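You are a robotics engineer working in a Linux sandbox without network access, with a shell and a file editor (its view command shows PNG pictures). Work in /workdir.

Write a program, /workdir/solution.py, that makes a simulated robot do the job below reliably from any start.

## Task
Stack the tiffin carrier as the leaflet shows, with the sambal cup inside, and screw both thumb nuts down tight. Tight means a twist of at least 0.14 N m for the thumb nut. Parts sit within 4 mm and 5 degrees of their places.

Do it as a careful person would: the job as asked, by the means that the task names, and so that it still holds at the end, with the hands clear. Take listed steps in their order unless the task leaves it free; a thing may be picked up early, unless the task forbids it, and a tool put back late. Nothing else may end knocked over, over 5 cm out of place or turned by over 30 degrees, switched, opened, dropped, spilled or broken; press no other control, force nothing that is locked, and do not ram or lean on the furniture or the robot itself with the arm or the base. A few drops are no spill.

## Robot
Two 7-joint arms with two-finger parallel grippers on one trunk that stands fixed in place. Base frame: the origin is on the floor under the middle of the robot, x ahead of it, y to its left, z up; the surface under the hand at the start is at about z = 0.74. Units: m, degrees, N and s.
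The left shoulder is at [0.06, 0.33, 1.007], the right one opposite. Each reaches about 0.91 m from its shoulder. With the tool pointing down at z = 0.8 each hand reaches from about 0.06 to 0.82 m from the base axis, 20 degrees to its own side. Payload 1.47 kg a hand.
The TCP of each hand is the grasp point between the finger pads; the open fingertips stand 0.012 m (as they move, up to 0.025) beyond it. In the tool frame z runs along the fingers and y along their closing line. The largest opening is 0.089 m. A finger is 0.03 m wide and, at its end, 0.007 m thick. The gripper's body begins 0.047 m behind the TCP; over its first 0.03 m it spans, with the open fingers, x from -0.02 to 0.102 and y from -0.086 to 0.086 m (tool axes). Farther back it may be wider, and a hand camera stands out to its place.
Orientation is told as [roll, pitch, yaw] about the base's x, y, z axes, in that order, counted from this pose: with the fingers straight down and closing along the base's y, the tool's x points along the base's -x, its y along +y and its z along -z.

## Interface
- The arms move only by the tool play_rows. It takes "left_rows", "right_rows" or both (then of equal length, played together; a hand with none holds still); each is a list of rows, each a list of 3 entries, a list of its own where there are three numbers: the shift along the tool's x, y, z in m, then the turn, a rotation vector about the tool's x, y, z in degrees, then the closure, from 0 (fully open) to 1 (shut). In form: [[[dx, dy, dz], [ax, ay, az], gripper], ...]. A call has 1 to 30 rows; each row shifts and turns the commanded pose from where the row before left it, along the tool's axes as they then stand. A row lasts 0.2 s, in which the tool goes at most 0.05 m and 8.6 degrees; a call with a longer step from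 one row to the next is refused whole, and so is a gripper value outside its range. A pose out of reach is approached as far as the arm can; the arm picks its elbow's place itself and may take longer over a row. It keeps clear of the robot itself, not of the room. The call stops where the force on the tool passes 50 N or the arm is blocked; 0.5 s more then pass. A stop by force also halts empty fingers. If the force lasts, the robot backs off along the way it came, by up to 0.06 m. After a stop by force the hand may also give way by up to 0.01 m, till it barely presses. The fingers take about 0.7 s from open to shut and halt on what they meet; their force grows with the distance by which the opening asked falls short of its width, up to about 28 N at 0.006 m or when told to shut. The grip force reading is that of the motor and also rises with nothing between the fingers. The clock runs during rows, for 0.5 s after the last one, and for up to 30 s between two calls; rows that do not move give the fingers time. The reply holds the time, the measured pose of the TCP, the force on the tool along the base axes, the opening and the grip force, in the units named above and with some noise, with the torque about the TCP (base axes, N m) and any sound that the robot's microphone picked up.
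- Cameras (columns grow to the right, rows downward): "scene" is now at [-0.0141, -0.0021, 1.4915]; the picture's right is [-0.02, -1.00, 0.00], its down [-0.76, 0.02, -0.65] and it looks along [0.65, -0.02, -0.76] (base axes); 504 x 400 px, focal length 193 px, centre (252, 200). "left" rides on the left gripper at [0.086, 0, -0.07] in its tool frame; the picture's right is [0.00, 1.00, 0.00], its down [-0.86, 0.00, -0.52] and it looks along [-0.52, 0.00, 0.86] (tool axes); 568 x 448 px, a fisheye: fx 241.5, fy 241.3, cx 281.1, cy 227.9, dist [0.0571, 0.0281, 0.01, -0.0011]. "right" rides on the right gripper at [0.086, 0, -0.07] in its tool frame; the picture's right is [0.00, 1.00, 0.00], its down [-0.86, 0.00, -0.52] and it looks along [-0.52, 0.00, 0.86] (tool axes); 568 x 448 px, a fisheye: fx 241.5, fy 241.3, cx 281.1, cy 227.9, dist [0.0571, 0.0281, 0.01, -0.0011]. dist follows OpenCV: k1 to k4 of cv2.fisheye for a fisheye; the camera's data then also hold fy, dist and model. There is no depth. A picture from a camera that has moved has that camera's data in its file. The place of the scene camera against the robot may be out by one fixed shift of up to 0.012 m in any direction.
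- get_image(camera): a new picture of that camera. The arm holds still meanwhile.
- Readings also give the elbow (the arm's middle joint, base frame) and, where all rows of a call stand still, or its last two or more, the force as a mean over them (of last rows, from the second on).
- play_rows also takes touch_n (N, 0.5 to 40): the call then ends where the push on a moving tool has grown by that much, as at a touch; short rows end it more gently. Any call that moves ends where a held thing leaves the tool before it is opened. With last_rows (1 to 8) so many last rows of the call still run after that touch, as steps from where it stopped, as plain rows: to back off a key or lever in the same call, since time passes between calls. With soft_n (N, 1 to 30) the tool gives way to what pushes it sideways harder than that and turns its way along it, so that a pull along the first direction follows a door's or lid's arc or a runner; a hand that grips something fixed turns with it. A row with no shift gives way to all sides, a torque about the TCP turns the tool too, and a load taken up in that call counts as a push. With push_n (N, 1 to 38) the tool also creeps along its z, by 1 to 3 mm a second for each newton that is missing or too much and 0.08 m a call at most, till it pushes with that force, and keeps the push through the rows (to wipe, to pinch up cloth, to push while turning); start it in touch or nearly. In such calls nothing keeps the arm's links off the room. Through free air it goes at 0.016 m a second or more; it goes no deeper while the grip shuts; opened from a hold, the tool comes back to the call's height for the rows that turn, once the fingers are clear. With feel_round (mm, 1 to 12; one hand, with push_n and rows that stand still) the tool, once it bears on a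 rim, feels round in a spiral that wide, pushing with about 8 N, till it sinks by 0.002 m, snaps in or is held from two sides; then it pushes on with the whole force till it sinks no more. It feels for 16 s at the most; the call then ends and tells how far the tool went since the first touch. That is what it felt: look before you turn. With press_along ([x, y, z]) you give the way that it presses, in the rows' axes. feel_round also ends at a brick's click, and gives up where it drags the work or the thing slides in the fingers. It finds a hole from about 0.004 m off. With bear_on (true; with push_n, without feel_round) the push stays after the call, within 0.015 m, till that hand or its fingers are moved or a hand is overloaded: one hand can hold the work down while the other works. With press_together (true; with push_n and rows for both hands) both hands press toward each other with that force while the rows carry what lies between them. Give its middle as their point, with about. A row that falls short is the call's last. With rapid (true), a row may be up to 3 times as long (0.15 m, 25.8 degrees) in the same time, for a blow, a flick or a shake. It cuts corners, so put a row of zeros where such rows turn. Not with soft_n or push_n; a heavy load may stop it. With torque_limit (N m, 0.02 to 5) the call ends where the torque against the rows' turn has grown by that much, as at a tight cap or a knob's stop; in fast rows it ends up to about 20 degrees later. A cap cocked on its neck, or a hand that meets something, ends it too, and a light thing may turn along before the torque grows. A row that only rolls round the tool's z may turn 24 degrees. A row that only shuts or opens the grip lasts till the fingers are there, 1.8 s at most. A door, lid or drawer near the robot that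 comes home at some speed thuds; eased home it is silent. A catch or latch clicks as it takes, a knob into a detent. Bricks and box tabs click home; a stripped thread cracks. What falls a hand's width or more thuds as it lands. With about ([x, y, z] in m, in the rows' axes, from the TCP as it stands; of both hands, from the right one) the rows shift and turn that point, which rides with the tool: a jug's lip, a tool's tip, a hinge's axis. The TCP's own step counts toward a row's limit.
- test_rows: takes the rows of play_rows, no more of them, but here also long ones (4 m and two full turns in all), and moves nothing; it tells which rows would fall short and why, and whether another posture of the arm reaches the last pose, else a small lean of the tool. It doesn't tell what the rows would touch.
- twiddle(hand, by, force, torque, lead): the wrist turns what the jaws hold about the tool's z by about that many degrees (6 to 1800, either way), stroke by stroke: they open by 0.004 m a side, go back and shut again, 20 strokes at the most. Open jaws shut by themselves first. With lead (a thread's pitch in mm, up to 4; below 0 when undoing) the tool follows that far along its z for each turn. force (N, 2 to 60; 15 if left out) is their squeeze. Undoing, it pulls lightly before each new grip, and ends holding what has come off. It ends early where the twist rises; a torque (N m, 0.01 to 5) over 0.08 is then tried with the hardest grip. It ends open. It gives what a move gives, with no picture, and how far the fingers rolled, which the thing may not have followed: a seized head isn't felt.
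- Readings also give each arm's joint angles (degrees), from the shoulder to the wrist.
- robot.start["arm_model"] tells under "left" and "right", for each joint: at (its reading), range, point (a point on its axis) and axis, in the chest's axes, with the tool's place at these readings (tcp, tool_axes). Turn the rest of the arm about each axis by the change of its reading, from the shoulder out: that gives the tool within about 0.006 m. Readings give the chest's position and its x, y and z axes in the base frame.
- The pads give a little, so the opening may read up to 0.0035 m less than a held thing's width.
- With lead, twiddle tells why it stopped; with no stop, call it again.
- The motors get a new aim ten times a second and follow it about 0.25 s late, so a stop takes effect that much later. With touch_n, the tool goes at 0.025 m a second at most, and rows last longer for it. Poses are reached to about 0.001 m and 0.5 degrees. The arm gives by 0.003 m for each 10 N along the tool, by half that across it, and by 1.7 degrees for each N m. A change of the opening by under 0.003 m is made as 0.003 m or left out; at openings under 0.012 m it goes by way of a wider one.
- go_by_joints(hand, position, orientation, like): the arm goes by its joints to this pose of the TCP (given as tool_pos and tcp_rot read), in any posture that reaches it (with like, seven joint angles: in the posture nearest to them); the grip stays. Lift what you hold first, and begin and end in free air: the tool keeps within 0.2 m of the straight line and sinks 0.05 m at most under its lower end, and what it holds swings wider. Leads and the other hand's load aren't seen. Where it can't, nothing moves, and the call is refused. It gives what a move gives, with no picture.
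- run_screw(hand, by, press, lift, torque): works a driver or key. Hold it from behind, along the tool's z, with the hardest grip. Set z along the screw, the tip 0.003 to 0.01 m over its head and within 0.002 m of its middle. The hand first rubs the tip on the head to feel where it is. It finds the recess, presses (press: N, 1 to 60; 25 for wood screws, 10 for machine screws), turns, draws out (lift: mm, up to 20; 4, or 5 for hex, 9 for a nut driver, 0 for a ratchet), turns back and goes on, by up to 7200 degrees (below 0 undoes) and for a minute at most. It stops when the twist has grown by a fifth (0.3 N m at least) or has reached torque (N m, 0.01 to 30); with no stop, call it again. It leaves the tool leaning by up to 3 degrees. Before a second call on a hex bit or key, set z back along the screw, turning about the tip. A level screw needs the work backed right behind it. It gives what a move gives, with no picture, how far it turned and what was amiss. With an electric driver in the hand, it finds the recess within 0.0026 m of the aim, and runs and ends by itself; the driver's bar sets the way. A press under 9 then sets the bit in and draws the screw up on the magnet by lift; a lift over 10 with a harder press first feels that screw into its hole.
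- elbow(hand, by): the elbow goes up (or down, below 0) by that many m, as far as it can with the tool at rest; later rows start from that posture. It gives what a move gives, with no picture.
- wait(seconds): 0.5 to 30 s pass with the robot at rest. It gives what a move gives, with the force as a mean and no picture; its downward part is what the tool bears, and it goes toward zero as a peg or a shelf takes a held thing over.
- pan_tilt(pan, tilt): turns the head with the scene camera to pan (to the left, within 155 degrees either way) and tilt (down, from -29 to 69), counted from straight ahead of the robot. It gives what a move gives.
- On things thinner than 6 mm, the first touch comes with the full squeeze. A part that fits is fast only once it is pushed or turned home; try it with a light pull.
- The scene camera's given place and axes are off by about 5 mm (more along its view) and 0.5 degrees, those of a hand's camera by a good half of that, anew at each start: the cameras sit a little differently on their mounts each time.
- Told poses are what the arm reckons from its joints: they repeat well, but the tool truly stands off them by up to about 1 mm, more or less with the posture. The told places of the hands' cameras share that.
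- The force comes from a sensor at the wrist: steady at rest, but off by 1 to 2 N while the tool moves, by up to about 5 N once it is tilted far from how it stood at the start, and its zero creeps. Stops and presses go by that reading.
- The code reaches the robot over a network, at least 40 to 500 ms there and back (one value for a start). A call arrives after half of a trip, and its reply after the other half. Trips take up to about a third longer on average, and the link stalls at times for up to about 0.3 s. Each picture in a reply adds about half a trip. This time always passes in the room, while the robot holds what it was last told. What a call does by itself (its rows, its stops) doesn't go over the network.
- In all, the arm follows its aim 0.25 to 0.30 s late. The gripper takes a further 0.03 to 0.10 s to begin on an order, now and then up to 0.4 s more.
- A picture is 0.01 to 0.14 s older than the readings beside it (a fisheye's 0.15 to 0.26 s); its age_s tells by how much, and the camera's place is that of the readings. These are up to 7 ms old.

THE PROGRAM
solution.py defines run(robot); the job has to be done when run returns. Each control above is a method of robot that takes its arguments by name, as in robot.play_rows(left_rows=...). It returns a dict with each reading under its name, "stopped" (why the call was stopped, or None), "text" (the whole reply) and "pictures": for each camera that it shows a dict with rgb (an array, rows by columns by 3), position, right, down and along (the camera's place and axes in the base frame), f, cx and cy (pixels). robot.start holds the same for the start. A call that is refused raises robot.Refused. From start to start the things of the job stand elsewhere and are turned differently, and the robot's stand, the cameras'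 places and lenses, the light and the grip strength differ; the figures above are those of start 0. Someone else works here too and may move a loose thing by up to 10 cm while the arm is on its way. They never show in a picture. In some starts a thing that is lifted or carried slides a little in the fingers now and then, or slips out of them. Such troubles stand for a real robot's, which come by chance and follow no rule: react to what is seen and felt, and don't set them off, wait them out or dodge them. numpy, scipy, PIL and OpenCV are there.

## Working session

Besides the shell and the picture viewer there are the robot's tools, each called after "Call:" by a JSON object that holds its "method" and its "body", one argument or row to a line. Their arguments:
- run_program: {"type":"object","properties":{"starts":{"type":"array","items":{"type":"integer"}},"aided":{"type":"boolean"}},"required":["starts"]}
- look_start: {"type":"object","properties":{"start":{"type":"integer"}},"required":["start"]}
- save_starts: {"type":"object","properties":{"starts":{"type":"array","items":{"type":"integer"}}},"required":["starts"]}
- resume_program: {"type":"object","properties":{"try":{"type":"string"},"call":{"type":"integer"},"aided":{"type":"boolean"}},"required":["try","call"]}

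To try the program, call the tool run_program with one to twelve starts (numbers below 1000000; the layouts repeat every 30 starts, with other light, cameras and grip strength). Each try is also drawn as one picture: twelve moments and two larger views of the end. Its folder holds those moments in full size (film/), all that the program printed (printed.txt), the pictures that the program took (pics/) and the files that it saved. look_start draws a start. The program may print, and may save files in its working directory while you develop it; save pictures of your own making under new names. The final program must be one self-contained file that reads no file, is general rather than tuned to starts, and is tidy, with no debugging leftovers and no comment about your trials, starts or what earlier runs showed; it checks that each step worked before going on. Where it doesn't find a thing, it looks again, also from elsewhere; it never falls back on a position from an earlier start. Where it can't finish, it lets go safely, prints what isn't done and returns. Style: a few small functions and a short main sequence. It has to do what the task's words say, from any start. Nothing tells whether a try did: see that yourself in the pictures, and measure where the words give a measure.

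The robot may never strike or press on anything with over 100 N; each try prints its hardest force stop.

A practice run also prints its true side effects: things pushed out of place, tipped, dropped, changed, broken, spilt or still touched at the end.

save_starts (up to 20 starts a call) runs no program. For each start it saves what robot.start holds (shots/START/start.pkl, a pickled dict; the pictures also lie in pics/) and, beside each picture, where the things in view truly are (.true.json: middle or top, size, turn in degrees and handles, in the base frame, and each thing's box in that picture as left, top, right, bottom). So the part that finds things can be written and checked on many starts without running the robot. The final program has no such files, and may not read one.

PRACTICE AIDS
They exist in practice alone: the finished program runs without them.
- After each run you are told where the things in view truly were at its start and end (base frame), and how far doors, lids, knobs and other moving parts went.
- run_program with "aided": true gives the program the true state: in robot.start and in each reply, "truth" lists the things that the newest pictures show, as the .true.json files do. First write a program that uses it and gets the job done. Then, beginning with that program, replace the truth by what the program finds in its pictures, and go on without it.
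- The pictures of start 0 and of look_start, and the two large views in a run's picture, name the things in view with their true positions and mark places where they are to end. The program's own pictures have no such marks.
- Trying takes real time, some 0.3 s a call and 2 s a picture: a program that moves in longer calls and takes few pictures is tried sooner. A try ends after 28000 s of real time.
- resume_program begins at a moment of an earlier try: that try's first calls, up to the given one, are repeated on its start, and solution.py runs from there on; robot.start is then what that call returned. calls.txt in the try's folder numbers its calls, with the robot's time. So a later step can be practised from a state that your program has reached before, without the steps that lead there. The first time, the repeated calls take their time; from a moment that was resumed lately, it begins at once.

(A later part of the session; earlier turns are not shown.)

Call:
{"method": "run_program", "body": {
  "starts": [28,2,17,12],
  "aided": true
}}

```text
start 28: the program ran to its end; ended at 912 s after 466 calls; force stops 0; side effects: none; picture: runs/014_start28/film.png
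truly, at the start (base frame, m): carrier frame middle [0.56, -0.117, 0.847], turned -80.0 degrees; green tiffin tin middle [0.627, -0.473, 0.773], turned 2.0 degrees; yellow tiffin tin middle [0.615, 0.245, 0.773], turned 0.0 degrees; red tiffin tin middle [0.615, 0.095, 0.773], turned 0.0 degrees; sambal cup middle [0.495, 0.17, 0.761], turned 180.0 degrees; tiffin lid middle [0.646, -0.329, 0.76], turned -178.0 degrees; carrying handle middle [0.498, -0.39, 0.769], turned -88.0 degrees; thumb nut middle [0.644, 0.338, 0.748], turned 12.0 degrees; thumb nut middle [0.498, 0.038, 0.752], turned -90.0 degrees; beige tray middle [0.58, 0.17, 0.747], turned -90.0 degrees; cream tray middle [0.594, -0.406, 0.747], turned -88.0 degrees; tiffin leaflet middle [0.853, 0.142, 0.873], turned -84.0 degrees
truly, at the end (base frame, m): carrier frame middle [0.553, -0.075, 0.847], turned -129.0 degrees; green tiffin tin middle [0.554, -0.075, 0.774], turned 51.0 degrees; yellow tiffin tin middle [0.553, -0.073, 0.826], turned 51.0 degrees; red tiffin tin middle [0.554, -0.075, 0.878], turned 52.0 degrees; tiffin lid middle [0.554, -0.074, 0.917], turned -159.0 degrees; carrying handle middle [0.554, -0.074, 0.958], turned 51.0 degrees; thumb nut middle [0.644, 0.338, 0.748], turned 12.0 degrees; thumb nut middle [0.602, -0.014, 0.946], turned -159.0 degrees; beige tray middle [0.58, 0.17, 0.747], turned -90.0 degrees; cream tray middle [0.594, -0.406, 0.747], turned -88.0 degrees; tiffin leaflet middle [0.853, 0.142, 0.873], turned -84.0 degrees
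truly, parts that move: hall door lever turns from 0 (shut) to 40 (open) degrees: -0 at the start, -0 to -0 on the way, -0 at the end
Trouble: the fingers do not go round the green tin
Trouble: the green tin does not sit in its place
Trouble: stopped (left hand): the arm was blocked (forearm on something outside); the commanded pose is now the measured one
Trouble: the second thumb nut does not sit in its place
Trouble: stopped (left hand): the arm was blocked (forearm on something outside); the commanded pose is now the measured one
Trouble: the second thumb nut does not sit in its place
Trouble: stopped (left hand): the arm was blocked (forearm on something outside); the commanded pose is now the measured one
Trouble: the second thumb nut does not sit in its place
Trouble: the second thumb nut is not where it was seen
Trouble: stopped (left hand): the arm was blocked (forearm on something outside); the commanded pose is now the measured one
Trouble: stopped (left hand): the arm was blocked (forearm on something outside); the commanded pose is now the measured one
Trouble: the second thumb nut does not sit in its place
Not done: the second thumb nut is not on the carrier

start 2: the program ran to its end; ended at 883 s after 413 calls; force stops 0; side effects: none; picture: runs/014_start2/film.png
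truly, at the start (base frame, m): carrier frame middle [0.666, 0.022, 0.847], turned 170.0 degrees; green tiffin tin middle [0.727, -0.316, 0.773], turned 3.0 degrees; yellow tiffin tin middle [0.708, 0.386, 0.773], turned 3.0 degrees; red tiffin tin middle [0.717, 0.236, 0.773], turned 3.0 degrees; sambal cup middle [0.592, 0.304, 0.761], turned -177.0 degrees; tiffin lid middle [0.745, -0.172, 0.76], turned -177.0 degrees; carrying handle middle [0.598, -0.234, 0.769], turned -87.0 degrees; thumb nut middle [0.577, 0.388, 0.752], turned -177.0 degrees; thumb nut middle [0.584, 0.185, 0.752], turned 31.0 degrees; beige tray middle [0.677, 0.309, 0.747], turned -87.0 degrees; cream tray middle [0.694, -0.249, 0.747], turned -87.0 degrees
truly, at the end (base frame, m): carrier frame middle [0.588, 0.035, 0.847], turned -135.0 degrees; green tiffin tin middle [0.588, 0.037, 0.774], turned 45.0 degrees; yellow tiffin tin middle [0.588, 0.035, 0.826], turned 45.0 degrees; red tiffin tin middle [0.588, 0.035, 0.878], turned 45.0 degrees; tiffin lid middle [0.589, 0.036, 0.917], turned -165.0 degrees; carrying handle middle [0.588, 0.036, 0.958], turned -135.0 degrees; thumb nut middle [0.533, -0.02, 0.946], turned -175.0 degrees; thumb nut middle [0.643, 0.091, 0.946], turned -44.0 degrees; beige tray middle [0.677, 0.309, 0.747], turned -87.0 degrees; cream tray middle [0.694, -0.249, 0.747], turned -87.0 degrees
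truly, parts that move: hall door lever turns from 0 (shut) to 40 (open) degrees: -0 at the start, -0 to -0 on the way, -0 at the end
The carrier is stacked and both thumb nuts are tight.

start 17: the program ran to its end; ended at 1105 s after 456 calls; force stops 0; side effects: none; picture: runs/014_start17/film.png
truly, at the start (base frame, m): carrier frame middle [0.651, -0.027, 0.847], turned -25.0 degrees; green tiffin tin middle [0.727, -0.364, 0.773], turned -1.0 degrees; yellow tiffin tin middle [0.71, 0.341, 0.773], turned -5.0 degrees; red tiffin tin middle [0.698, 0.191, 0.773], turned -5.0 degrees; sambal cup middle [0.584, 0.276, 0.761], turned 175.0 degrees; tiffin lid middle [0.755, -0.222, 0.76], turned 179.0 degrees; carrying handle middle [0.604, -0.273, 0.769], turned -91.0 degrees; thumb nut middle [0.581, 0.361, 0.752], turned 175.0 degrees; thumb nut middle [0.54, 0.148, 0.752], turned 0.0 degrees; beige tray middle [0.669, 0.269, 0.747], turned -95.0 degrees; hall door lever middle [0.189, 0.622, 1.021], turned to -0.0 degrees (shut 0.0, open 40.0)
truly, at the end (base frame, m): carrier frame middle [0.6, 0.007, 0.847], turned 61.0 degrees; green tiffin tin middle [0.601, 0.007, 0.774], turned 61.0 degrees; yellow tiffin tin middle [0.602, 0.007, 0.826], turned 61.0 degrees; red tiffin tin middle [0.601, 0.007, 0.878], turned 61.0 degrees; tiffin lid middle [0.602, 0.007, 0.917], turned -145.0 degrees; carrying handle middle [0.6, 0.007, 0.958], turned -119.0 degrees; thumb nut middle [0.563, -0.061, 0.946], turned 91.0 degrees; thumb nut middle [0.638, 0.075, 0.946], turned 66.0 degrees; beige tray middle [0.668, 0.269, 0.747], turned -95.0 degrees; cream tray middle [0.699, -0.295, 0.747], turned -91.0 degrees; hall door lever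 middle [0.189, 0.622, 1.021], turned to -0.0 degrees (shut 0.0, open 40.0)
truly, parts that move: hall door lever turns from 0 (shut) to 40 (open) degrees: -0 at the start, -0 to -0 on the way, -0 at the end
Trouble: the frame is not where it was seen
The carrier is stacked and both thumb nuts are tight.

start 12: the program ran to its end; ended at 936 s after 413 calls; force stops 0; side effects: none; picture: runs/014_start12/film.png
truly, at the start (base frame, m): carrier frame middle [0.612, -0.063, 0.847], turned 57.0 degrees; green tiffin tin middle [0.663, -0.421, 0.773], turned 1.0 degrees; yellow tiffin tin middle [0.665, 0.295, 0.773], turned 0.0 degrees; red tiffin tin middle [0.665, 0.145, 0.773], turned 0.0 degrees; sambal cup middle [0.545, 0.22, 0.761], turned 180.0 degrees; tiffin lid middle [0.685, -0.277, 0.76], turned -179.0 degrees; carrying handle middle [0.529, -0.375, 0.769], turned 101.0 degrees; thumb nut middle [0.492, 0.389, 0.748], turned -70.0 degrees; thumb nut middle [0.516, 0.087, 0.752], turned -19.0 degrees; beige tray middle [0.63, 0.22, 0.747], turned -90.0 degrees
truly, at the end (base frame, m): carrier frame middle [0.582, -0.034, 0.847], turned 55.0 degrees; green tiffin tin middle [0.583, -0.034, 0.774], turned 55.0 degrees; yellow tiffin tin middle [0.583, -0.034, 0.826], turned 54.0 degrees; red tiffin tin middle [0.583, -0.034, 0.878], turned 54.0 degrees; tiffin lid middle [0.582, -0.034, 0.917], turned -156.0 degrees; carrying handle middle [0.583, -0.034, 0.958], turned -126.0 degrees; thumb nut middle [0.627, 0.03, 0.946], turned 12.0 degrees; thumb nut middle [0.537, -0.097, 0.946], turned 157.0 degrees; cream tray middle [0.631, -0.353, 0.747], turned -89.0 degrees; beige tray middle [0.63, 0.22, 0.747], turned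 -90.0 degrees
The carrier is stacked and both thumb nuts are tight.
```

```bash
cd /workdir/runs && cat 014_start28/dev.txt | cut -c1-200
```

```text
#9  hue 44 (617.6 245.9 747.6 y0.2 t0.0)
#9  hue 96 (628.0 -472.7 739.6 y2.2 t0.0)
#9  hue 19 (618.9 91.3 737.6 y0.0 t0.0)
#9  found frame (564.4 -116.0 743.1 y100.6 t0.0) err(4.4 1.0 3.1 y0.6)
#9  found tray (596.0 -407.3 735.4 y92.2 t0.0) err(2.0 -1.3 -4.6 y0.2)
#9  found tray (583.5 170.7 745.0 y90.3 t0.0) err(3.5 0.7 5.0 y0.3)
#9  found green tin (628.0 -472.7 739.6 y2.2 t0.0) err(1.0 0.3 -4.4 y0.2)
#9  found yellow tin (617.6 245.9 747.6 y0.2 t0.0) err(2.6 0.9 3.6 y0.2)
#9  found red tin (618.9 91.3 737.6 y0.0 t0.0) err(3.9 -3.7 -6.4 y0.0)
#9  found sambal cup (498.0 171.1 742.4 y-0.0 t0.0) err(3.0 1.1 -1.6 y0.0)
#9  found lid (647.3 -329.4 739.9 y-0.0 t0.0) err(1.3 -0.4 -4.1 y0.0)
#9  found handle (501.0 -387.8 741.5 y92.3 t0.0) err(3.0 2.2 -2.5 y0.3)
#9  found first thumb nut (502.8 33.2 741.2 y-0.0 t0.0) err(4.8 -4.8 -2.8 y0.0)
#9  found second thumb nut (646.9 339.4 742.0 y-0.0 t0.0) err(2.9 1.4 2.0 y0.0)
#13  see frame 2take (563.9 -115.4 740.5 y102.9 t0.0) err(3.9 1.6 0.5 y2.9) [0.48]
#17  see frame 3take (563.5 -115.6 740.7 y99.9 t0.0) err(3.5 1.4 0.7 y-0.1) [0.69]
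#23  took frame left (78.0 -0.0 179.8 y90.0 t0.0) 0.0079
#43 cal left [ 0.43 -0.44  4.97 -0.34  0.2   0.25] (550.7 -75.9 740.0 y51.7 t0.0) err(-0.3 0.1 0.0 y-0.3) [0.69, 0.5, 0.71]
#54 cal right [-1.58  2.34 -7.22 -0.14 -0.09 -0.11] (551.5 -75.3 740.0 y51.3 t0.0) err(0.5 0.7 -0.0 y-0.7) [0.67, 0.43, 0.35]
#57  see green tin 10take (627.6 -472.3 744.0 y2.5 t0.0) err(0.6 0.7 0.0 y0.5) [0.8]
#61  see green tin 11take (626.9 -472.3 744.0 y2.5 t0.0) err(-0.1 0.7 0.0 y0.5) [0.83]
#65 !! Trouble: the fingers do not go round the green tin []
#76  inspect 13insp right (551.5 -75.4 740.0 y51.3 t0.0) err(0.5 0.6 0.0 y-0.7) [0.29, 0.63]
#76 !! Trouble: the green tin does not sit in its place [-0.08]
#91  hue 100 (596.7 -470.0 744.5 y1.1 t0.0)
#91  hue 23 (614.1 95.0 742.8 y-0.1 t0.0)
#91  hue 44 (614.4 244.3 742.0 y-0.1 t0.0)
#91  found frame (551.5 -75.4 740.0 y51.3 t0.0) err(0.5 0.6 0.0 y-0.7)
#91  found tray (594.0 -406.0 741.7 y92.4 t0.0) err(0.0 0.0 1.7 y0.4)
#91  found tray (579.9 168.8 740.6 y90.0 t0.0) err(-0.1 -1.2 0.6 y0.0)
#91  found green tin (596.7 -470.0 744.5 y1.1 t0.0) err(-0.3 1.0 0.5 y0.1)
#91  found yellow tin (614.4 244.3 742.0 y-0.1 t0.0) err(-0.6 -0.7 -2.0 y-0.1)
#91  found red tin (614.1 95.0 742.8 y-0.1 t0.0) err(-0.9 -0.0 -1.2 y-0.1)
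#91  found sambal cup (494.6 170.3 741.5 y-0.0 t0.0) err(-0.4 0.3 -2.5 y0.0)
#91  found lid (645.5 -328.0 744.3 y-0.0 t0.0) err(-0.5 1.0 0.3 y0.0)
#91  found handle (498.7 -390.7 742.8 y92.6 t0.0) err(0.7 -0.7 -1.2 y0.6)
#91  found first thumb nut (498.6 38.7 741.5 y-0.0 t0.0) err(0.6 0.7 -2.5 y0.0)
#91  found second thumb nut (641.9 336.1 741.8 y-0.0 t0.0) err(-2.1 -1.9 1.8 y0.0)
#94  see green tin 18take (597.5 -470.0 744.0 y1.0 t0.0) err(0.5 1.0 0.0 y-0.0) [0.8]
#98  see green tin 19take (596.9 -469.7 744.0 y1.0 t0.0) err(-0.1 1.3 0.0 y-0.0) [0.82]
#104  took green tin right (0.0 60.5 52.7 y180.0 t0.0) 0.0063
#107  inhand 20hand [-0.6  1.7 -0.4  0.1  0.3  0.2] err(-0.3 0.2 0.2 y0.2) [0.84, 0.84]
#112  inhand 21hand [-0.6  1.7 -0.5  0.1  0.2  0.1] err(-0.2 0.2 0.5 y0.3) [0.8, 0.81]
#117  lower False [  0.8  -1.1 181.8  -0.1  -0.2  -0.1] [ 0.7  0.6 -1.7]
#119  inhand 22hand [-0.6  1.7 -0.5  0.1  0.3  0.1] err(-0.1 0.6 0.6 y0.2) [0.79, 0.79]
#123  lower True [ 0.5 -0.4 -0.1 -0.1 -0.1 -0. ] [ 1.2  0.6 -2. ]
#134  inspect 24insp right (552.8 -75.1 740.0 y51.0 t0.0) err(0.8 0.9 0.0 y0.0) [0.63, 0.45]
#134 seated green tin [ 0.9 -0.3 -0.4  0.3 -0.3  0.1] [0.63] t 251.8
#142  inspect 26insp left (552.2 -75.8 740.0 y51.3 t0.0) err(0.2 0.2 0.0 y0.3) [0.57, 0.4]
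#145  see yellow tin 27take (615.6 244.9 744.0 y-0.1 t0.0) err(0.6 -0.1 0.0 y-0.1) [0.66]
#149  see yellow tin 28take (615.3 244.6 744.0 y0.3 t0.0) err(0.3 -0.4 0.0 y0.3) [0.79]
#155  took yellow tin left (0.0 60.5 52.7 y180.0 t0.0) 0.0063
#158  inhand 29hand [-0.3  1.7 -1.8  0.6  0.2  0.2] err(-0.6 -0.6 -0.8 y0.4) [0.75, 0.75]
#163  inhand 30hand [-0.3  1.9 -1.8  0.7  0.2  0.2] err(-0.1 -0.6 -1.2 y0.3) [0.83, 0.81]
#167  lower True [ 0.9 -0.2 -1.1 -0.2 -0.1 -0. ] [ 0.1 -0.4  0.2]
#178  inspect 32insp left (552.3 -75.6 740.0 y51.3 t0.0) err(0.3 0.4 0.0 y0.3) [0.62, 0.28]
#178 seated yellow tin [ 0.9  0.4 -1.1 -0.1 -0.1 -0.1] [0.67] t 316.7
#181  see red tin 33take (615.5 95.3 744.0 y-0.1 t0.0) err(0.5 0.3 0.0 y-0.1) [0.65]
#185  see red tin 34take (615.0 94.7 744.0 y0.3 t0.0) err(-0.0 -0.3 0.0 y0.3) [0.76]
#191  took red tin left (0.0 60.5 52.7 y180.0 t0.0) 0.0063
#194  inhand 35hand [ 0.2  0.7 -1.7  0.1  0.1  0.5] err(-0.3 -0.5 -1.1 y-0.2) [0.61, 0.61]
#199  inhand 36hand [ 0.2  1.4 -1.4  0.3  0.2  0.4] err(-0.8 -0.6 -1.7 y-0.1) [0.74, 0.74]
#203  lower True [-0.2  0.7 -1.2  0.1 -0.1  0. ] [-0.3  0.1 -1.2]
#214  inspect 38insp left (552.0 -76.0 740.0 y51.5 t0.0) err(0.0 -0.0 0.0 y0.5) [0.6, 0.31]
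#214 seated red tin [ 0.5  1.4 -1.8  0.3  0.2 -0.1] [0.67] t 367.0
#217  see sambal cup 39take (495.0 169.6 744.0 y0.1 t0.0) err(-0.0 -0.4 0.0 y0.0) [0.7]
#221  see sambal cup 40take (495.4 169.2 744.0 y0.1 t0.0) err(0.4 -0.8 0.0 y0.0) [0.78]
#226  took sambal cup left (0.0 -0.0 42.2 y180.0 t0.0) 0.0515
#229  inhand 41hand [-0.2 -0.3 -1.1  0.1 -0.2 -0. ] err(-0.8 -0.9 -0.9 y0.0) [0.63]
#234  inhand 42hand [-0.9 -0.2 -1.7  0.2  0.1 -0. ] err(-0.1 0.3 -1.9 y0.0) [0.77]
#237  lower True [ 0.4 -0.2  1.5 -0.1  0.2 -0.2] [-0.2  0.6  0. ]
#248  inspect 44insp left (551.8 -76.0 740.0 y51.4 t0.0) err(-0.2 -0.0 0.0 y0.4) [0.59, 0.59]
#248 seated sambal cup [-1.3 -1.1 -0.4 -0.2  0.8 -0. ] [0.75] t 413.1
#256  inspect 46insp right (552.8 -75.3 740.0 y50.8 t0.0) err(0.8 0.7 0.0 y-0.2) [0.59, 0.59]
#259  see lid 47take (646.1 -328.9 744.0 y2.4 t0.0) err(0.1 0.1 0.0 y0.0) [0.68]
#263  see lid 48take (646.4 -328.4 744.0 y2.4 t0.0) err(0.4 0.6 0.0 y0.0) [0.77]
#269  took lid right (0.0 -0.0 43.5 y180.0 t0.0) 0.0502
#272  inhand 49hand [-2.3  0.5 -1.3 -0.1  0.3  0. ] err(-0.2 0.2 -1.5 y0.0) [0.53]
#277  inhand 50hand [-2.3  0.5 -1.3 -0.2  0.3  0. ] err(0.0 0.9 -1.3 y0.0) [0.48]
#281  lower True [ 0.1 -0.1 -1.   0.1  0.   0.1] [ 1.1 -0.2 -0.4]
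#292  inspect 52insp right (552.5 -75.3 740.0 y50.8 t0.0) err(0.5 0.7 0.0 y-0.2) [0.49, 0.4]
#292 seated lid [ 0.3 -0.5 -1.2 -0.2  0.2 -0. ] [0.59] t 473.2
#295  see handle 53take (498.9 -389.8 744.0 y92.2 t0.0) err(0.9 0.2 0.0 y0.2) [0.75]
#299  see handle 54take (498.6 -389.6 744.0 y92.2 t0.0) err(0.6 0.4 0.0 y0.2) [0.82]
#304  took handle right (-0.0 0.0 51.0 y-0.0 t0.0) 0.0168
#307  inhand 55hand [-0.1  0.3 -2.  -0.7 -0.   0.1] err(0.2 1.1 -2.1 y0.3) [0.71]
#312  inhand 56hand [-0.4  0.2 -2.5 -0.7  1.2  0. ] err(0.0 0.4 -2.1 y-0.4) [0.59]
#316  lower True [-0.1  0.1 -1.9  0.  -0.2  0.4] [ 1.6  0.  -0.9]
#326  inspect 58insp right (552.6 -75.1 740.0 y50.9 t0.0) err(0.6 0.9 0.0 y-0.1) [0.53, 0.26]
#326 seated handle [ 0.3  0.  -0.4 -0.2 -0.  -0.3] [0.65] t 518.8
#334  inspect 60insp left (552.4 -75.9 740.0 y51.1 t0.0) err(0.4 0.1 0.0 y0.1) [0.49, 0.25]
#337  see first thumb nut 61take (497.5 38.4 744.0 y-0.1 t0.0) err(-0.5 0.4 0.0 y0.0) [0.68]
#341  see first thumb nut 62take (498.3 38.4 744.0 y0.0 t0.0) err(0.3 0.4 0.0 y0.0) [0.72]
#346  took first thumb nut left (0.0 5.0 29.7 y-90.0 t0.0) 0.0281
#349  inhand 63hand [-0.  -1.  -1.4  0.  -0.2 -0. ] err(-0.2 0.0 -0.7 y0.0) [0.66]
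#354  inhand 64hand [-0.  -0.7 -1.5  0.6 -0.1  0. ] err(-0.0 -0.8 -0.9 y0.0) [0.67]
#358  lower True [-0.1 -0.  -1.8  0.   0.3 -0.1] [ 0.3 -0.1  0.6]
#368  inspect 66insp left (552.6 -75.8 740.0 y51.3 t0.0) err(0.6 0.2 0.0 y0.3) [0.47, 0.43]
#368 seated first thumb nut [-1.1 -0.  -1.6 -1.5  1.6  0. ] [0.76] t 582.8
#394  inspect 68insp left (552.7 -74.9 740.0 y51.2 t0.0) err(-0.3 0.1 0.0 y0.2) [0.46, 0.43]
#394 seated first thumb nut [-0.6  0.2 -2.  -0.1  0.4 -0. ] [0.73] t 751.9
#395 !! Trouble: stopped (left hand): the arm was blocked (forearm on something outside); the commanded pose is now the measured one []
#402  inspect 70insp left (552.9 -75.0 740.0 y51.2 t0.0) err(-0.1 -0.0 0.0 y0.2) [0.4, 0.47]
#402 !! Trouble: the second thumb nut does not sit in its place [-0.18]
#408  found frame (552.9 -75.0 740.0 y51.2 t0.0) err(-0.1 -0.0 0.0 y0.2)
#408  found tray (580.5 169.5 740.6 y90.1 t0.0) err(0.5 -0.5 0.6 y0.1)
#408  found tray (593.9 -405.7 741.7 y92.4 t0.0) err(-0.1 0.3 1.7 y0.4)
#408  found second thumb nut (643.8 336.5 741.9 y-0.0 t0.0) err(-0.2 -1.5 1.9 y0.0)
#410 !! Trouble: stopped (left hand): the arm was blocked (forearm on something outside); the commanded pose is now the measured one []
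#417  inspect 74insp left (553.2 -74.9 740.0 y51.1 t0.0) err(0.2 0.1 0.0 y0.1) [0.4, 0.45]
#417 !! Trouble: the second thumb nut does not sit in its place [-0.16]
#423  found frame (553.2 -74.9 740.0 y51.1 t0.0) err(0.2 0.1 0.0 y0.1)
#423  found tray (593.6 -405.6 741.8 y92.3 t0.0) err(-0.4 0.4 1.8 y0.3)
#423  found tray (579.8 169.7 739.8 y90.0 t0.0) err(-0.2 -0.3 -0.2 y0.0)
#423  found second thumb nut (642.5 335.8 741.8 y-0.0 t0.0) err(-1.5 -2.2 1.8 y0.0)
#425 !! Trouble: stopped (left hand): the arm was blocked (forearm on something outside); the commanded pose is now the measured one []
#432  inspect 78insp left (553.3 -75.0 740.0 y51.1 t0.0) err(0.3 -0.0 0.0 y0.1) [0.39, 0.47]
#432 !! Trouble: the second thumb nut does not sit in its place [-0.12]
#439  found frame (553.3 -75.0 740.0 y51.1 t0.0) err(0.3 -0.0 0.0 y0.1)
#439  found tray (580.4 168.7 740.7 y90.0 t0.0) err(0.4 -1.3 0.7 y-0.0)
#439  found tray (593.5 -404.9 742.0 y92.3 t0.0) err(-0.5 1.1 2.0 y0.3)
#439  found second thumb nut (644.2 334.6 741.5 y-0.0 t0.0) err(0.2 -3.4 1.5 y0.0)
#443 !! Trouble: the second thumb nut is not where it was seen [0.23]
#444 !! Trouble: stopped (left hand): the arm was blocked (forearm on something outside); the commanded pose is now the measured one []
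#450  found frame (553.3 -75.0 740.0 y51.1 t0.0) err(0.3 -0.0 0.0 y0.1)
#450  found tray (593.8 -406.3 741.6 y92.3 t0.0) err(-0.2 -0.3 1.6 y0.3)
#450  found tray (580.1 169.2 739.6 y89.9 t0.0) err(0.1 -0.8 -0.4 y-0.1)
#450  found second thumb nut (642.3 336.4 741.9 y-0.0 t0.0) err(-1.7 -1.6 1.9 y0.0)
#452 !! Trouble: stopped (left hand): the arm was blocked (forearm on something outside); the commanded pose is now the measured one []
#459  inspect 85insp left (553.3 -75.0 740.0 y51.2 t0.0) err(0.3 -0.0 0.0 y0.2) [0.4, 0.46]
#459 !! Trouble: the second thumb nut does not sit in its place [-0.18]
#465  found frame (553.3 -75.0 740.0 y51.2 t0.0) err(0.3 -0.0 0.0 y0.2)
#465  found tray (593.7 -405.8 741.7 y92.4 t0.0) err(-0.3 0.2 1.7 y0.4)
#465  found tray (580.4 169.5 740.3 y90.1 t0.0) err(0.4 -0.5 0.3 y0.1)
#465  found second thumb nut (644.0 336.6 741.9 y-0.0 t0.0) err(-0.0 -1.4 1.9 y0.0)
#465 !! Not done: the second thumb nut is not on the carrier []
```

View /workdir/runs/014_start28/film.png

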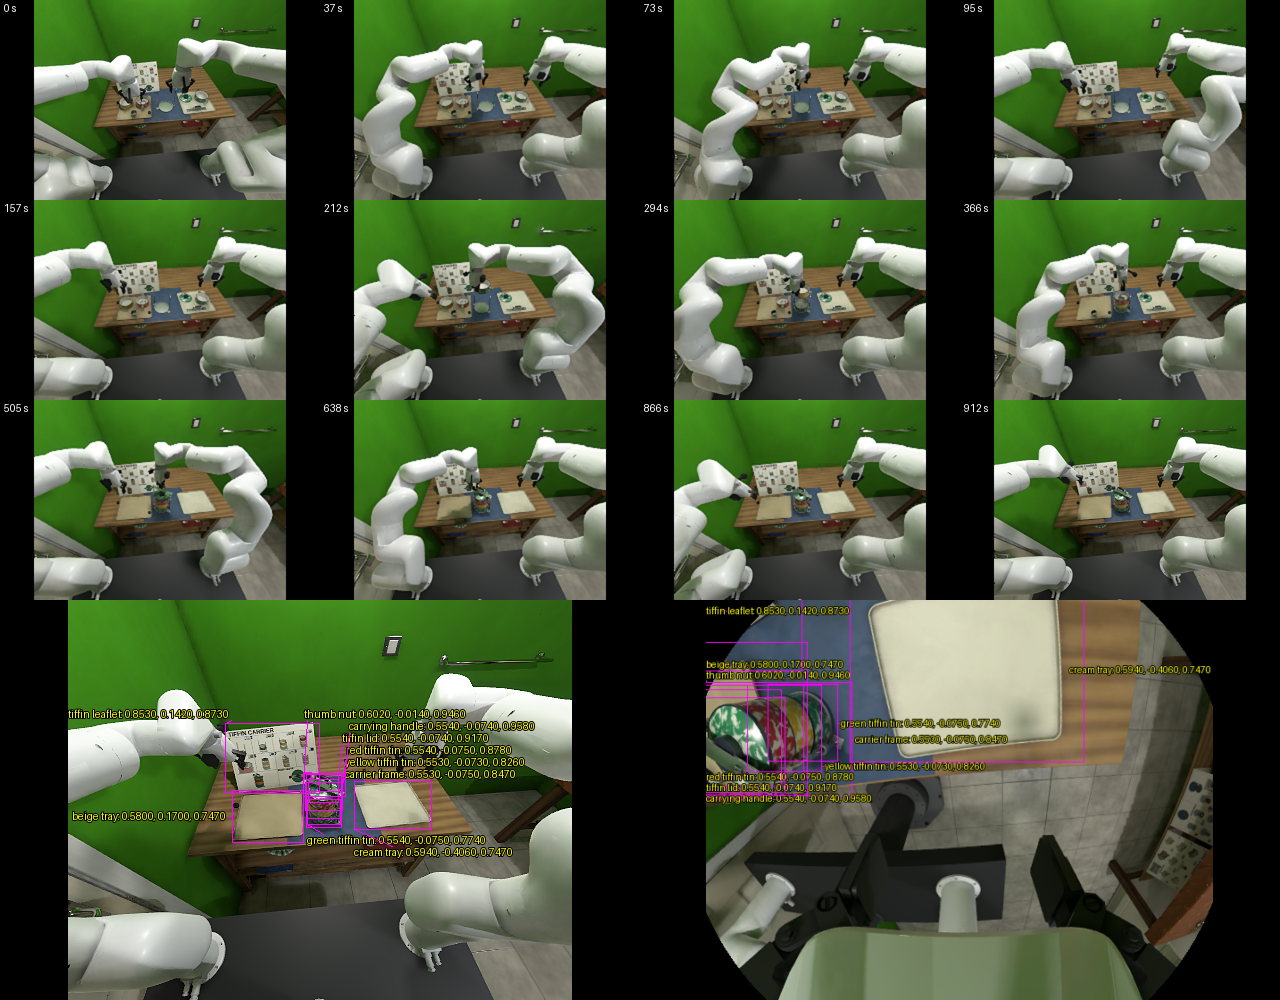

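```bash
cd /workdir/runs/014_start28 && grep -nE '^(39[3-6]|40[7-9]|41[01]|43[89]|44[0-4]) ' -A1 trace.txt | cut -c1-420; echo; grep -E '^(6[0-7]|11[2-9]|12[0-3]) ' trace.txt | cut -c1-300
```

```text
580:393 wait l n=0 {'seconds': 0.5} t=751.9 p=[0.5533, -0.0755, 1.0092] r=[0.1, -0.1, -174.4] F=[-0.2, 0.1, 0.2] T=[-0.01, 0.0, -0.02] o=0.0888 g=0.0 J=[37.2, 35.8, 3.7, 60.1, -2.0, 84.1, 46.0] e=[0.228, 0.1981, 1.214] 
581:394 get_image {'camera': 'left'}
582:395 go_by_joints l n=0 {'hand': 'left', 'position': [0.6418746734454597, 0.3411202387562451, 1.025], 'orientation': [0.0, -1.2722218725854067e-14, -90.0], 'like': [-1.0948495021058409, 20.0, 40.0, 80.0, 0.0, 80.0, 88.90515049789417]} t=761.6 p=[0.6434, 0.3152, 1.023] r=[0.0, -0.2, -91.2] F=[-0.1, 0.2, 0.2] T=[-0.03, 0.01, -0.03] o=0.0888 g=0.1 J=[-15.2, 22.7, 21.6, 79.6, -8.2, 79.1, 95.2] e=[0.2179, 0.353, 1.2582
583-      | the left forearm leant on something, up to 52 N | hardest press of base, trunk or arm so far: 51 N | stops so far: 1 | stopped (left hand): the arm was blocked (forearm on something outside); the commanded pose is now the measured one
584:396 go_by_joints l n=0 {'hand': 'left', 'position': [0.5527109622235751, -0.07485905295860033, 1.025], 'orientation': [0.0, -1.2722218725854067e-14, -174.40983821679507], 'like': [39.40983821679507, 20.0, 40.0, 80.0, 0.0, 80.0, 45.0]} t=763.3 p=[0.5525, -0.0757, 1.0241] r=[-0.4, 0.0, -174.4] F=[0.1, 0.0, -0.2] T=[0.0, 0.05, -0.03] o=0.0888 g=0.1 J=[29.6, 37.8, 18.2, 55.8, -11.2, 88.2, 50.1] e=[0.2419, 0.207, 1.20
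585-      | hardest press of base, trunk or arm so far: 51 N | stops so far: 1
--
603:407 wait r n=0 {'seconds': 0.5} t=787.2 p=[0.5666, -0.2579, 1.0527] r=[-0.2, 21.9, -172.1] F=[0.6, -0.5, -0.3] T=[0.05, 0.06, 0.04] o=0.0884 g=0.0 J=[6.7, -9.8, 1.2, 120.9, 0.5, 47.0, -0.2] e=[0.062, -0.3289, 1.305] 
604-      | hardest press of base, trunk or arm so far: 51 N | stops so far: 1
605:408 get_image {'camera': 'right'}
606:409 go_by_joints r n=0 {'hand': 'right', 'position': [0.48, -0.37501520312408243, 1.0499999999999998], 'orientation': [0.0, 0.0, 173.8824459921728], 'like': [-6.117554007827201, 20.0, 40.0, 80.0, 0.0, 80.0, -0.0]} t=793.6 p=[0.4798, -0.3741, 1.05] r=[-0.1, -0.1, 173.9] F=[0.9, -0.5, -1.2] T=[0.06, 0.11, 0.0] o=0.0884 g=0.0 J=[-14.7, -11.2, 7.9, 115.1, 1.6, 76.1, -1.3] e=[0.0561, -0.322, 1.3051] 
607-      | hardest press of base, trunk or arm so far: 51 N | stops so far: 1
608:410 go_by_joints l n=0 {'hand': 'left', 'position': [0.6438173343633978, 0.34153520169740537, 1.025], 'orientation': [0.0, -1.2722218725854067e-14, -90.0], 'like': [-1.1319163537604013, 20.0, 40.0, 80.0, 0.0, 80.0, 88.8680836462396]} t=797.2 p=[0.6451, 0.3234, 1.0336] r=[1.0, 0.4, -90.6] F=[0.1, 0.4, -0.1] T=[-0.04, 0.04, -0.03] o=0.0888 g=0.0 J=[-15.2, 22.1, 20.9, 78.8, -8.3, 79.5, 95.1] e=[0.2148, 0.3529, 1.259
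609-      | the left forearm leant on something, up to 53 N | hardest press of base, trunk or arm so far: 52 N | stops so far: 2 | stopped (left hand): the arm was blocked (forearm on something outside); the commanded pose is now the measured one
610:411 go_by_joints l n=0 {'hand': 'left', 'position': [0.5529249158073697, -0.07501520312408246, 1.025], 'orientation': [0.0, 0.0, -174.4084743984177], 'like': [39.4084743984177, 20.0, 40.0, 80.0, 0.0, 80.0, 45.0]} t=798.9 p=[0.5526, -0.0751, 1.0238] r=[-0.4, -0.1, -174.4] F=[0.1, 0.4, -0.1] T=[-0.07, 0.04, -0.02] o=0.0888 g=0.1 J=[29.2, 37.8, 18.8, 55.9, -11.5, 88.2, 50.3] e=[0.2429, 0.2081, 1.208] 
611-      | hardest press of base, trunk or arm so far: 52 N | stops so far: 2
--
657:438 wait r n=0 {'seconds': 0.5} t=852.9 p=[0.5703, -0.1213, 1.0528] r=[-0.2, 21.9, -158.0] F=[0.3, -0.3, -1.3] T=[0.05, -0.04, 0.01] o=0.0884 g=0.1 J=[12.8, -2.3, 9.3, 112.9, 0.8, 47.5, -0.4] e=[0.097, -0.3129, 1.302] 
658-      | hardest press of base, trunk or arm so far: 52 N | stops so far: 3
659:439 get_image {'camera': 'right'}
660:440 go_by_joints r n=0 {'hand': 'right', 'position': [0.48, -0.37502702963194456, 1.0499999999999998], 'orientation': [0.0, 0.0, 173.8808509648927], 'like': [-6.119149035107302, 20.0, 40.0, 80.0, 0.0, 80.0, -0.0]} t=857.2 p=[0.4797, -0.3767, 1.0504] r=[-0.1, 0.4, 173.9] F=[0.0, -0.3, -1.3] T=[0.03, 0.0, -0.01] o=0.0884 g=0.1 J=[-15.5, -11.6, 8.2, 115.5, 1.8, 75.5, -1.8] e=[0.0541, -0.321, 1.304] 
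661-      | hardest press of base, trunk or arm so far: 52 N | stops so far: 3
662:441 go_by_joints l n=0 {'hand': 'left', 'position': [0.6441751118232859, 0.3396398136525284, 1.025], 'orientation': [0.0, -1.2722218725854067e-14, -90.0], 'like': [-0.945385213924351, 20.0, 40.0, 80.0, 0.0, 80.0, 89.0546147860756]} t=859.9 p=[0.6431, 0.3336, 1.0314] r=[0.5, 0.4, -90.3] F=[-0.1, 0.2, -0.1] T=[-0.03, 0.0, -0.02] o=0.0888 g=0.0 J=[-16.7, 22.4, 21.2, 78.9, -8.3, 79.7, 94.2] e=[0.2161, 0.3569, 1.2591]
663-      | the left forearm leant on something, up to 46 N | hardest press of base, trunk or arm so far: 52 N | stops so far: 3
664:442 wait l n=0 {'seconds': 0.5} t=860.9 p=[0.6429, 0.3334, 1.0309] r=[0.5, 0.4, -90.4] F=[-0.1, 0.3, -0.2] T=[-0.04, 0.01, -0.02] o=0.0888 g=0.1 J=[-16.7, 22.4, 21.2, 79.0, -8.3, 79.7, 94.1] e=[0.2161, 0.3569, 1.2591] 
665-      | the left forearm leant on something, up to 47 N | hardest press of base, trunk or arm so far: 52 N | stops so far: 3
666:443 get_image {'camera': 'left'}
667:444 go_by_joints l n=0 {'hand': 'left', 'position': [0.5532867900842542, -0.07502702963194458, 1.025], 'orientation': [0.0, 0.0, -174.38867181634222], 'like': [39.388671816342224, 20.0, 40.0, 80.0, 0.0, 80.0, 45.0]} t=862.8 p=[0.6451, 0.3195, 1.0299] r=[0.5, 0.3, -91.2] F=[0.3, 0.2, 0.1] T=[-0.03, 0.06, -0.02] o=0.0888 g=0.0 J=[-15.2, 22.7, 21.6, 78.6, -8.6, 79.7, 95.1] e=[0.2172, 0.353, 1.259] stopped (left hand
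668-      | the left forearm leant on something, up to 50 N | hardest press of base, trunk or arm so far: 52 N | stops so far: 4 | stopped (left hand): the arm was blocked (forearm on something outside); the commanded pose is now the measured one

60 wait r n=0 {'seconds': 0.5} t=99.3 p=[0.6247, -0.4115, 0.8564] r=[0.0, -0.1, -177.4] F=[0.5, 0.4, -0.5] T=[-0.07, 0.07, 0.0] o=0.0888 g=0.1 J=[-24.3, 27.0, 18.6, 101.1, -10.3, 53.6, -4.0] e=[0.229, -0.3879, 1.245] 
61 get_image {'camera': 'right'}
62 play_rows r n=1 {} t=101.0 p=[0.6247, -0.4115, 0.8564] r=[0.0, -0.1, -177.4] F=[0.5, 0.3, -0.6] T=[-0.07, 0.09, -0.01] o=0.0304 g=0.0 J=[-24.3, 27.0, 18.6, 101.1, -10.3, 53.6, -4.0] e=[0.229, -0.3879, 1.245] 
63 play_rows r n=1 {} t=101.7 p=[0.6246, -0.4116, 0.8378] r=[0.0, 0.0, -177.4] F=[0.6, 0.0, 0.2] T=[-0.01, 0.09, 0.0] o=0.0304 g=0.1 J=[-24.0, 28.6, 18.1, 102.0, -11.0, 51.1, -3.6] e=[0.2349, -0.3898, 1.2401] 
64 wait r n=0 {'seconds': 0.5} t=102.8 p=[0.6244, -0.4118, 0.8372] r=[0.0, -0.1, -177.4] F=[0.5, -0.2, -0.2] T=[0.01, 0.07, 0.0] o=0.0304 g=0.0 J=[-24.0, 28.6, 18.1, 102.1, -11.0, 51.1, -3.6] e=[0.2349, -0.3898, 1.2401] 
65 play_rows r n=9 {'touch_n': 4} t=104.3 p=[0.6251, -0.4118, 0.826] r=[0.0, 0.0, -177.4] F=[0.3, 0.2, 0.0] T=[-0.07, 0.08, -0.01] o=0.0304 g=0.4 J=[-23.7, 29.7, 17.7, 102.3, -11.4, 49.7, -3.4] e=[0.239, -0.3911, 1.237] stopped in row 4 (right hand): the force on the tool changed by as much as was a
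66 play_rows r n=1 {} t=105.3 p=[0.6251, -0.4118, 0.8259] r=[0.0, 0.0, -177.4] F=[0.8, 0.6, -0.3] T=[-0.11, 0.11, -0.01] o=0.0422 g=0.1 J=[-23.7, 29.7, 17.7, 102.3, -11.4, 49.7, -3.4] e=[0.239, -0.3911, 1.237] 
67 play_rows r n=3 {} t=106.5 p=[0.6242, -0.4124, 0.8862] r=[0.0, 0.0, -177.5] F=[0.0, -0.1, -0.6] T=[0.01, 0.01, -0.01] o=0.0422 g=0.0 J=[-24.2, 24.5, 18.6, 99.5, -9.0, 57.4, -4.9] e=[0.2189, -0.3831, 1.2531] 
112 get_image {'camera': 'right'}
113 play_rows r n=1 {} t=215.6 p=[0.5064, -0.0383, 0.9719] r=[0.1, -0.1, -128.9] F=[1.1, 0.3, -2.6] T=[0.01, 0.23, 0.01] o=0.0063 g=24.2 J=[-3.3, 15.4, 41.0, 101.0, -11.0, 67.7, -10.2] e=[0.1781, -0.3021, 1.279] 
114 wait r n=0 {'seconds': 0.5} t=216.7 p=[0.5062, -0.0386, 0.9715] r=[0.1, -0.2, -128.9] F=[1.0, 0.6, -2.7] T=[-0.04, 0.22, 0.01] o=0.0063 g=24.7 J=[-3.3, 15.4, 41.0, 101.1, -11.0, 67.7, -10.2] e=[0.1781, -0.3021, 1.279] 
115 play_rows r n=1 {} t=217.5 p=[0.5063, -0.0371, 0.9718] r=[0.4, 0.2, -129.0] F=[1.0, 0.3, -2.2] T=[0.0, 0.22, 0.01] o=0.0063 g=24.3 J=[-3.3, 15.1, 41.0, 101.4, -11.1, 67.2, -10.0] e=[0.176, -0.3021, 1.2798] 
116 play_rows r n=30 {'touch_n': 4} t=224.4 p=[0.5074, -0.0384, 0.8217] r=[0.4, 0.2, -129.1] F=[-0.2, 0.8, -2.2] T=[0.02, 0.23, -0.06] o=0.0063 g=24.7 J=[1.2, 27.0, 34.7, 112.1, -21.1, 46.8, -3.2] e=[0.2311, -0.2958, 1.2481] stopped in row 30 (right hand): the force on the tool changed by as much as
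117 play_rows r n=4 {} t=225.9 p=[0.5071, -0.038, 0.9804] r=[0.4, 0.3, -129.0] F=[0.7, 0.6, -1.7] T=[-0.04, 0.17, 0.02] o=0.0063 g=25.1 J=[-1.8, 14.5, 39.2, 100.4, -10.1, 68.2, -10.8] e=[0.1739, -0.2999, 1.281] 
118 wait r n=0 {'seconds': 0.5} t=227.0 p=[0.5072, -0.0379, 0.9802] r=[0.4, 0.2, -129.0] F=[0.9, 0.4, -1.9] T=[-0.02, 0.19, 0.01] o=0.0063 g=25.1 J=[-1.7, 14.5, 39.2, 100.4, -10.2, 68.2, -10.7] e=[0.1741, -0.3, 1.2802] 
119 get_image {'camera': 'right'}
120 play_rows r n=1 {} t=228.9 p=[0.506, -0.0378, 0.9713] r=[0.4, 0.2, -129.0] F=[0.9, 0.3, -1.8] T=[0.01, 0.21, 0.0] o=0.0063 g=24.8 J=[-1.6, 14.7, 39.0, 101.6, -10.4, 66.9, -10.5] e=[0.1749, -0.2998, 1.2799] 
121 wait r n=0 {'seconds': 0.5} t=230.0 p=[0.5058, -0.038, 0.9716] r=[0.4, 0.2, -129.0] F=[1.2, 0.5, -1.9] T=[-0.01, 0.25, 0.01] o=0.0063 g=25.0 J=[-1.7, 14.6, 39.1, 101.7, -10.3, 66.9, -10.5] e=[0.1741, -0.3, 1.28] 
122 play_rows r n=30 {'touch_n': 4} t=236.6 p=[0.507, -0.0385, 0.8219] r=[0.4, 0.2, -129.0] F=[1.4, 1.0, -1.3] T=[-0.1, 0.27, 0.0] o=0.0063 g=24.9 J=[2.6, 26.5, 33.2, 112.4, -20.1, 46.5, -4.0] e=[0.228, -0.2942, 1.2501] 
123 play_rows r n=6 {'touch_n': 4} t=238.5 p=[0.5064, -0.0378, 0.7985] r=[0.4, 0.2, -128.9] F=[1.2, 0.6, -2.0] T=[-0.04, 0.26, 0.02] o=0.0063 g=24.3 J=[3.5, 29.2, 32.1, 112.7, -22.4, 43.9, -2.4] e=[0.2399, -0.291, 1.241] stopped in row 6 (right hand): the force on the tool changed by as much as was 
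```

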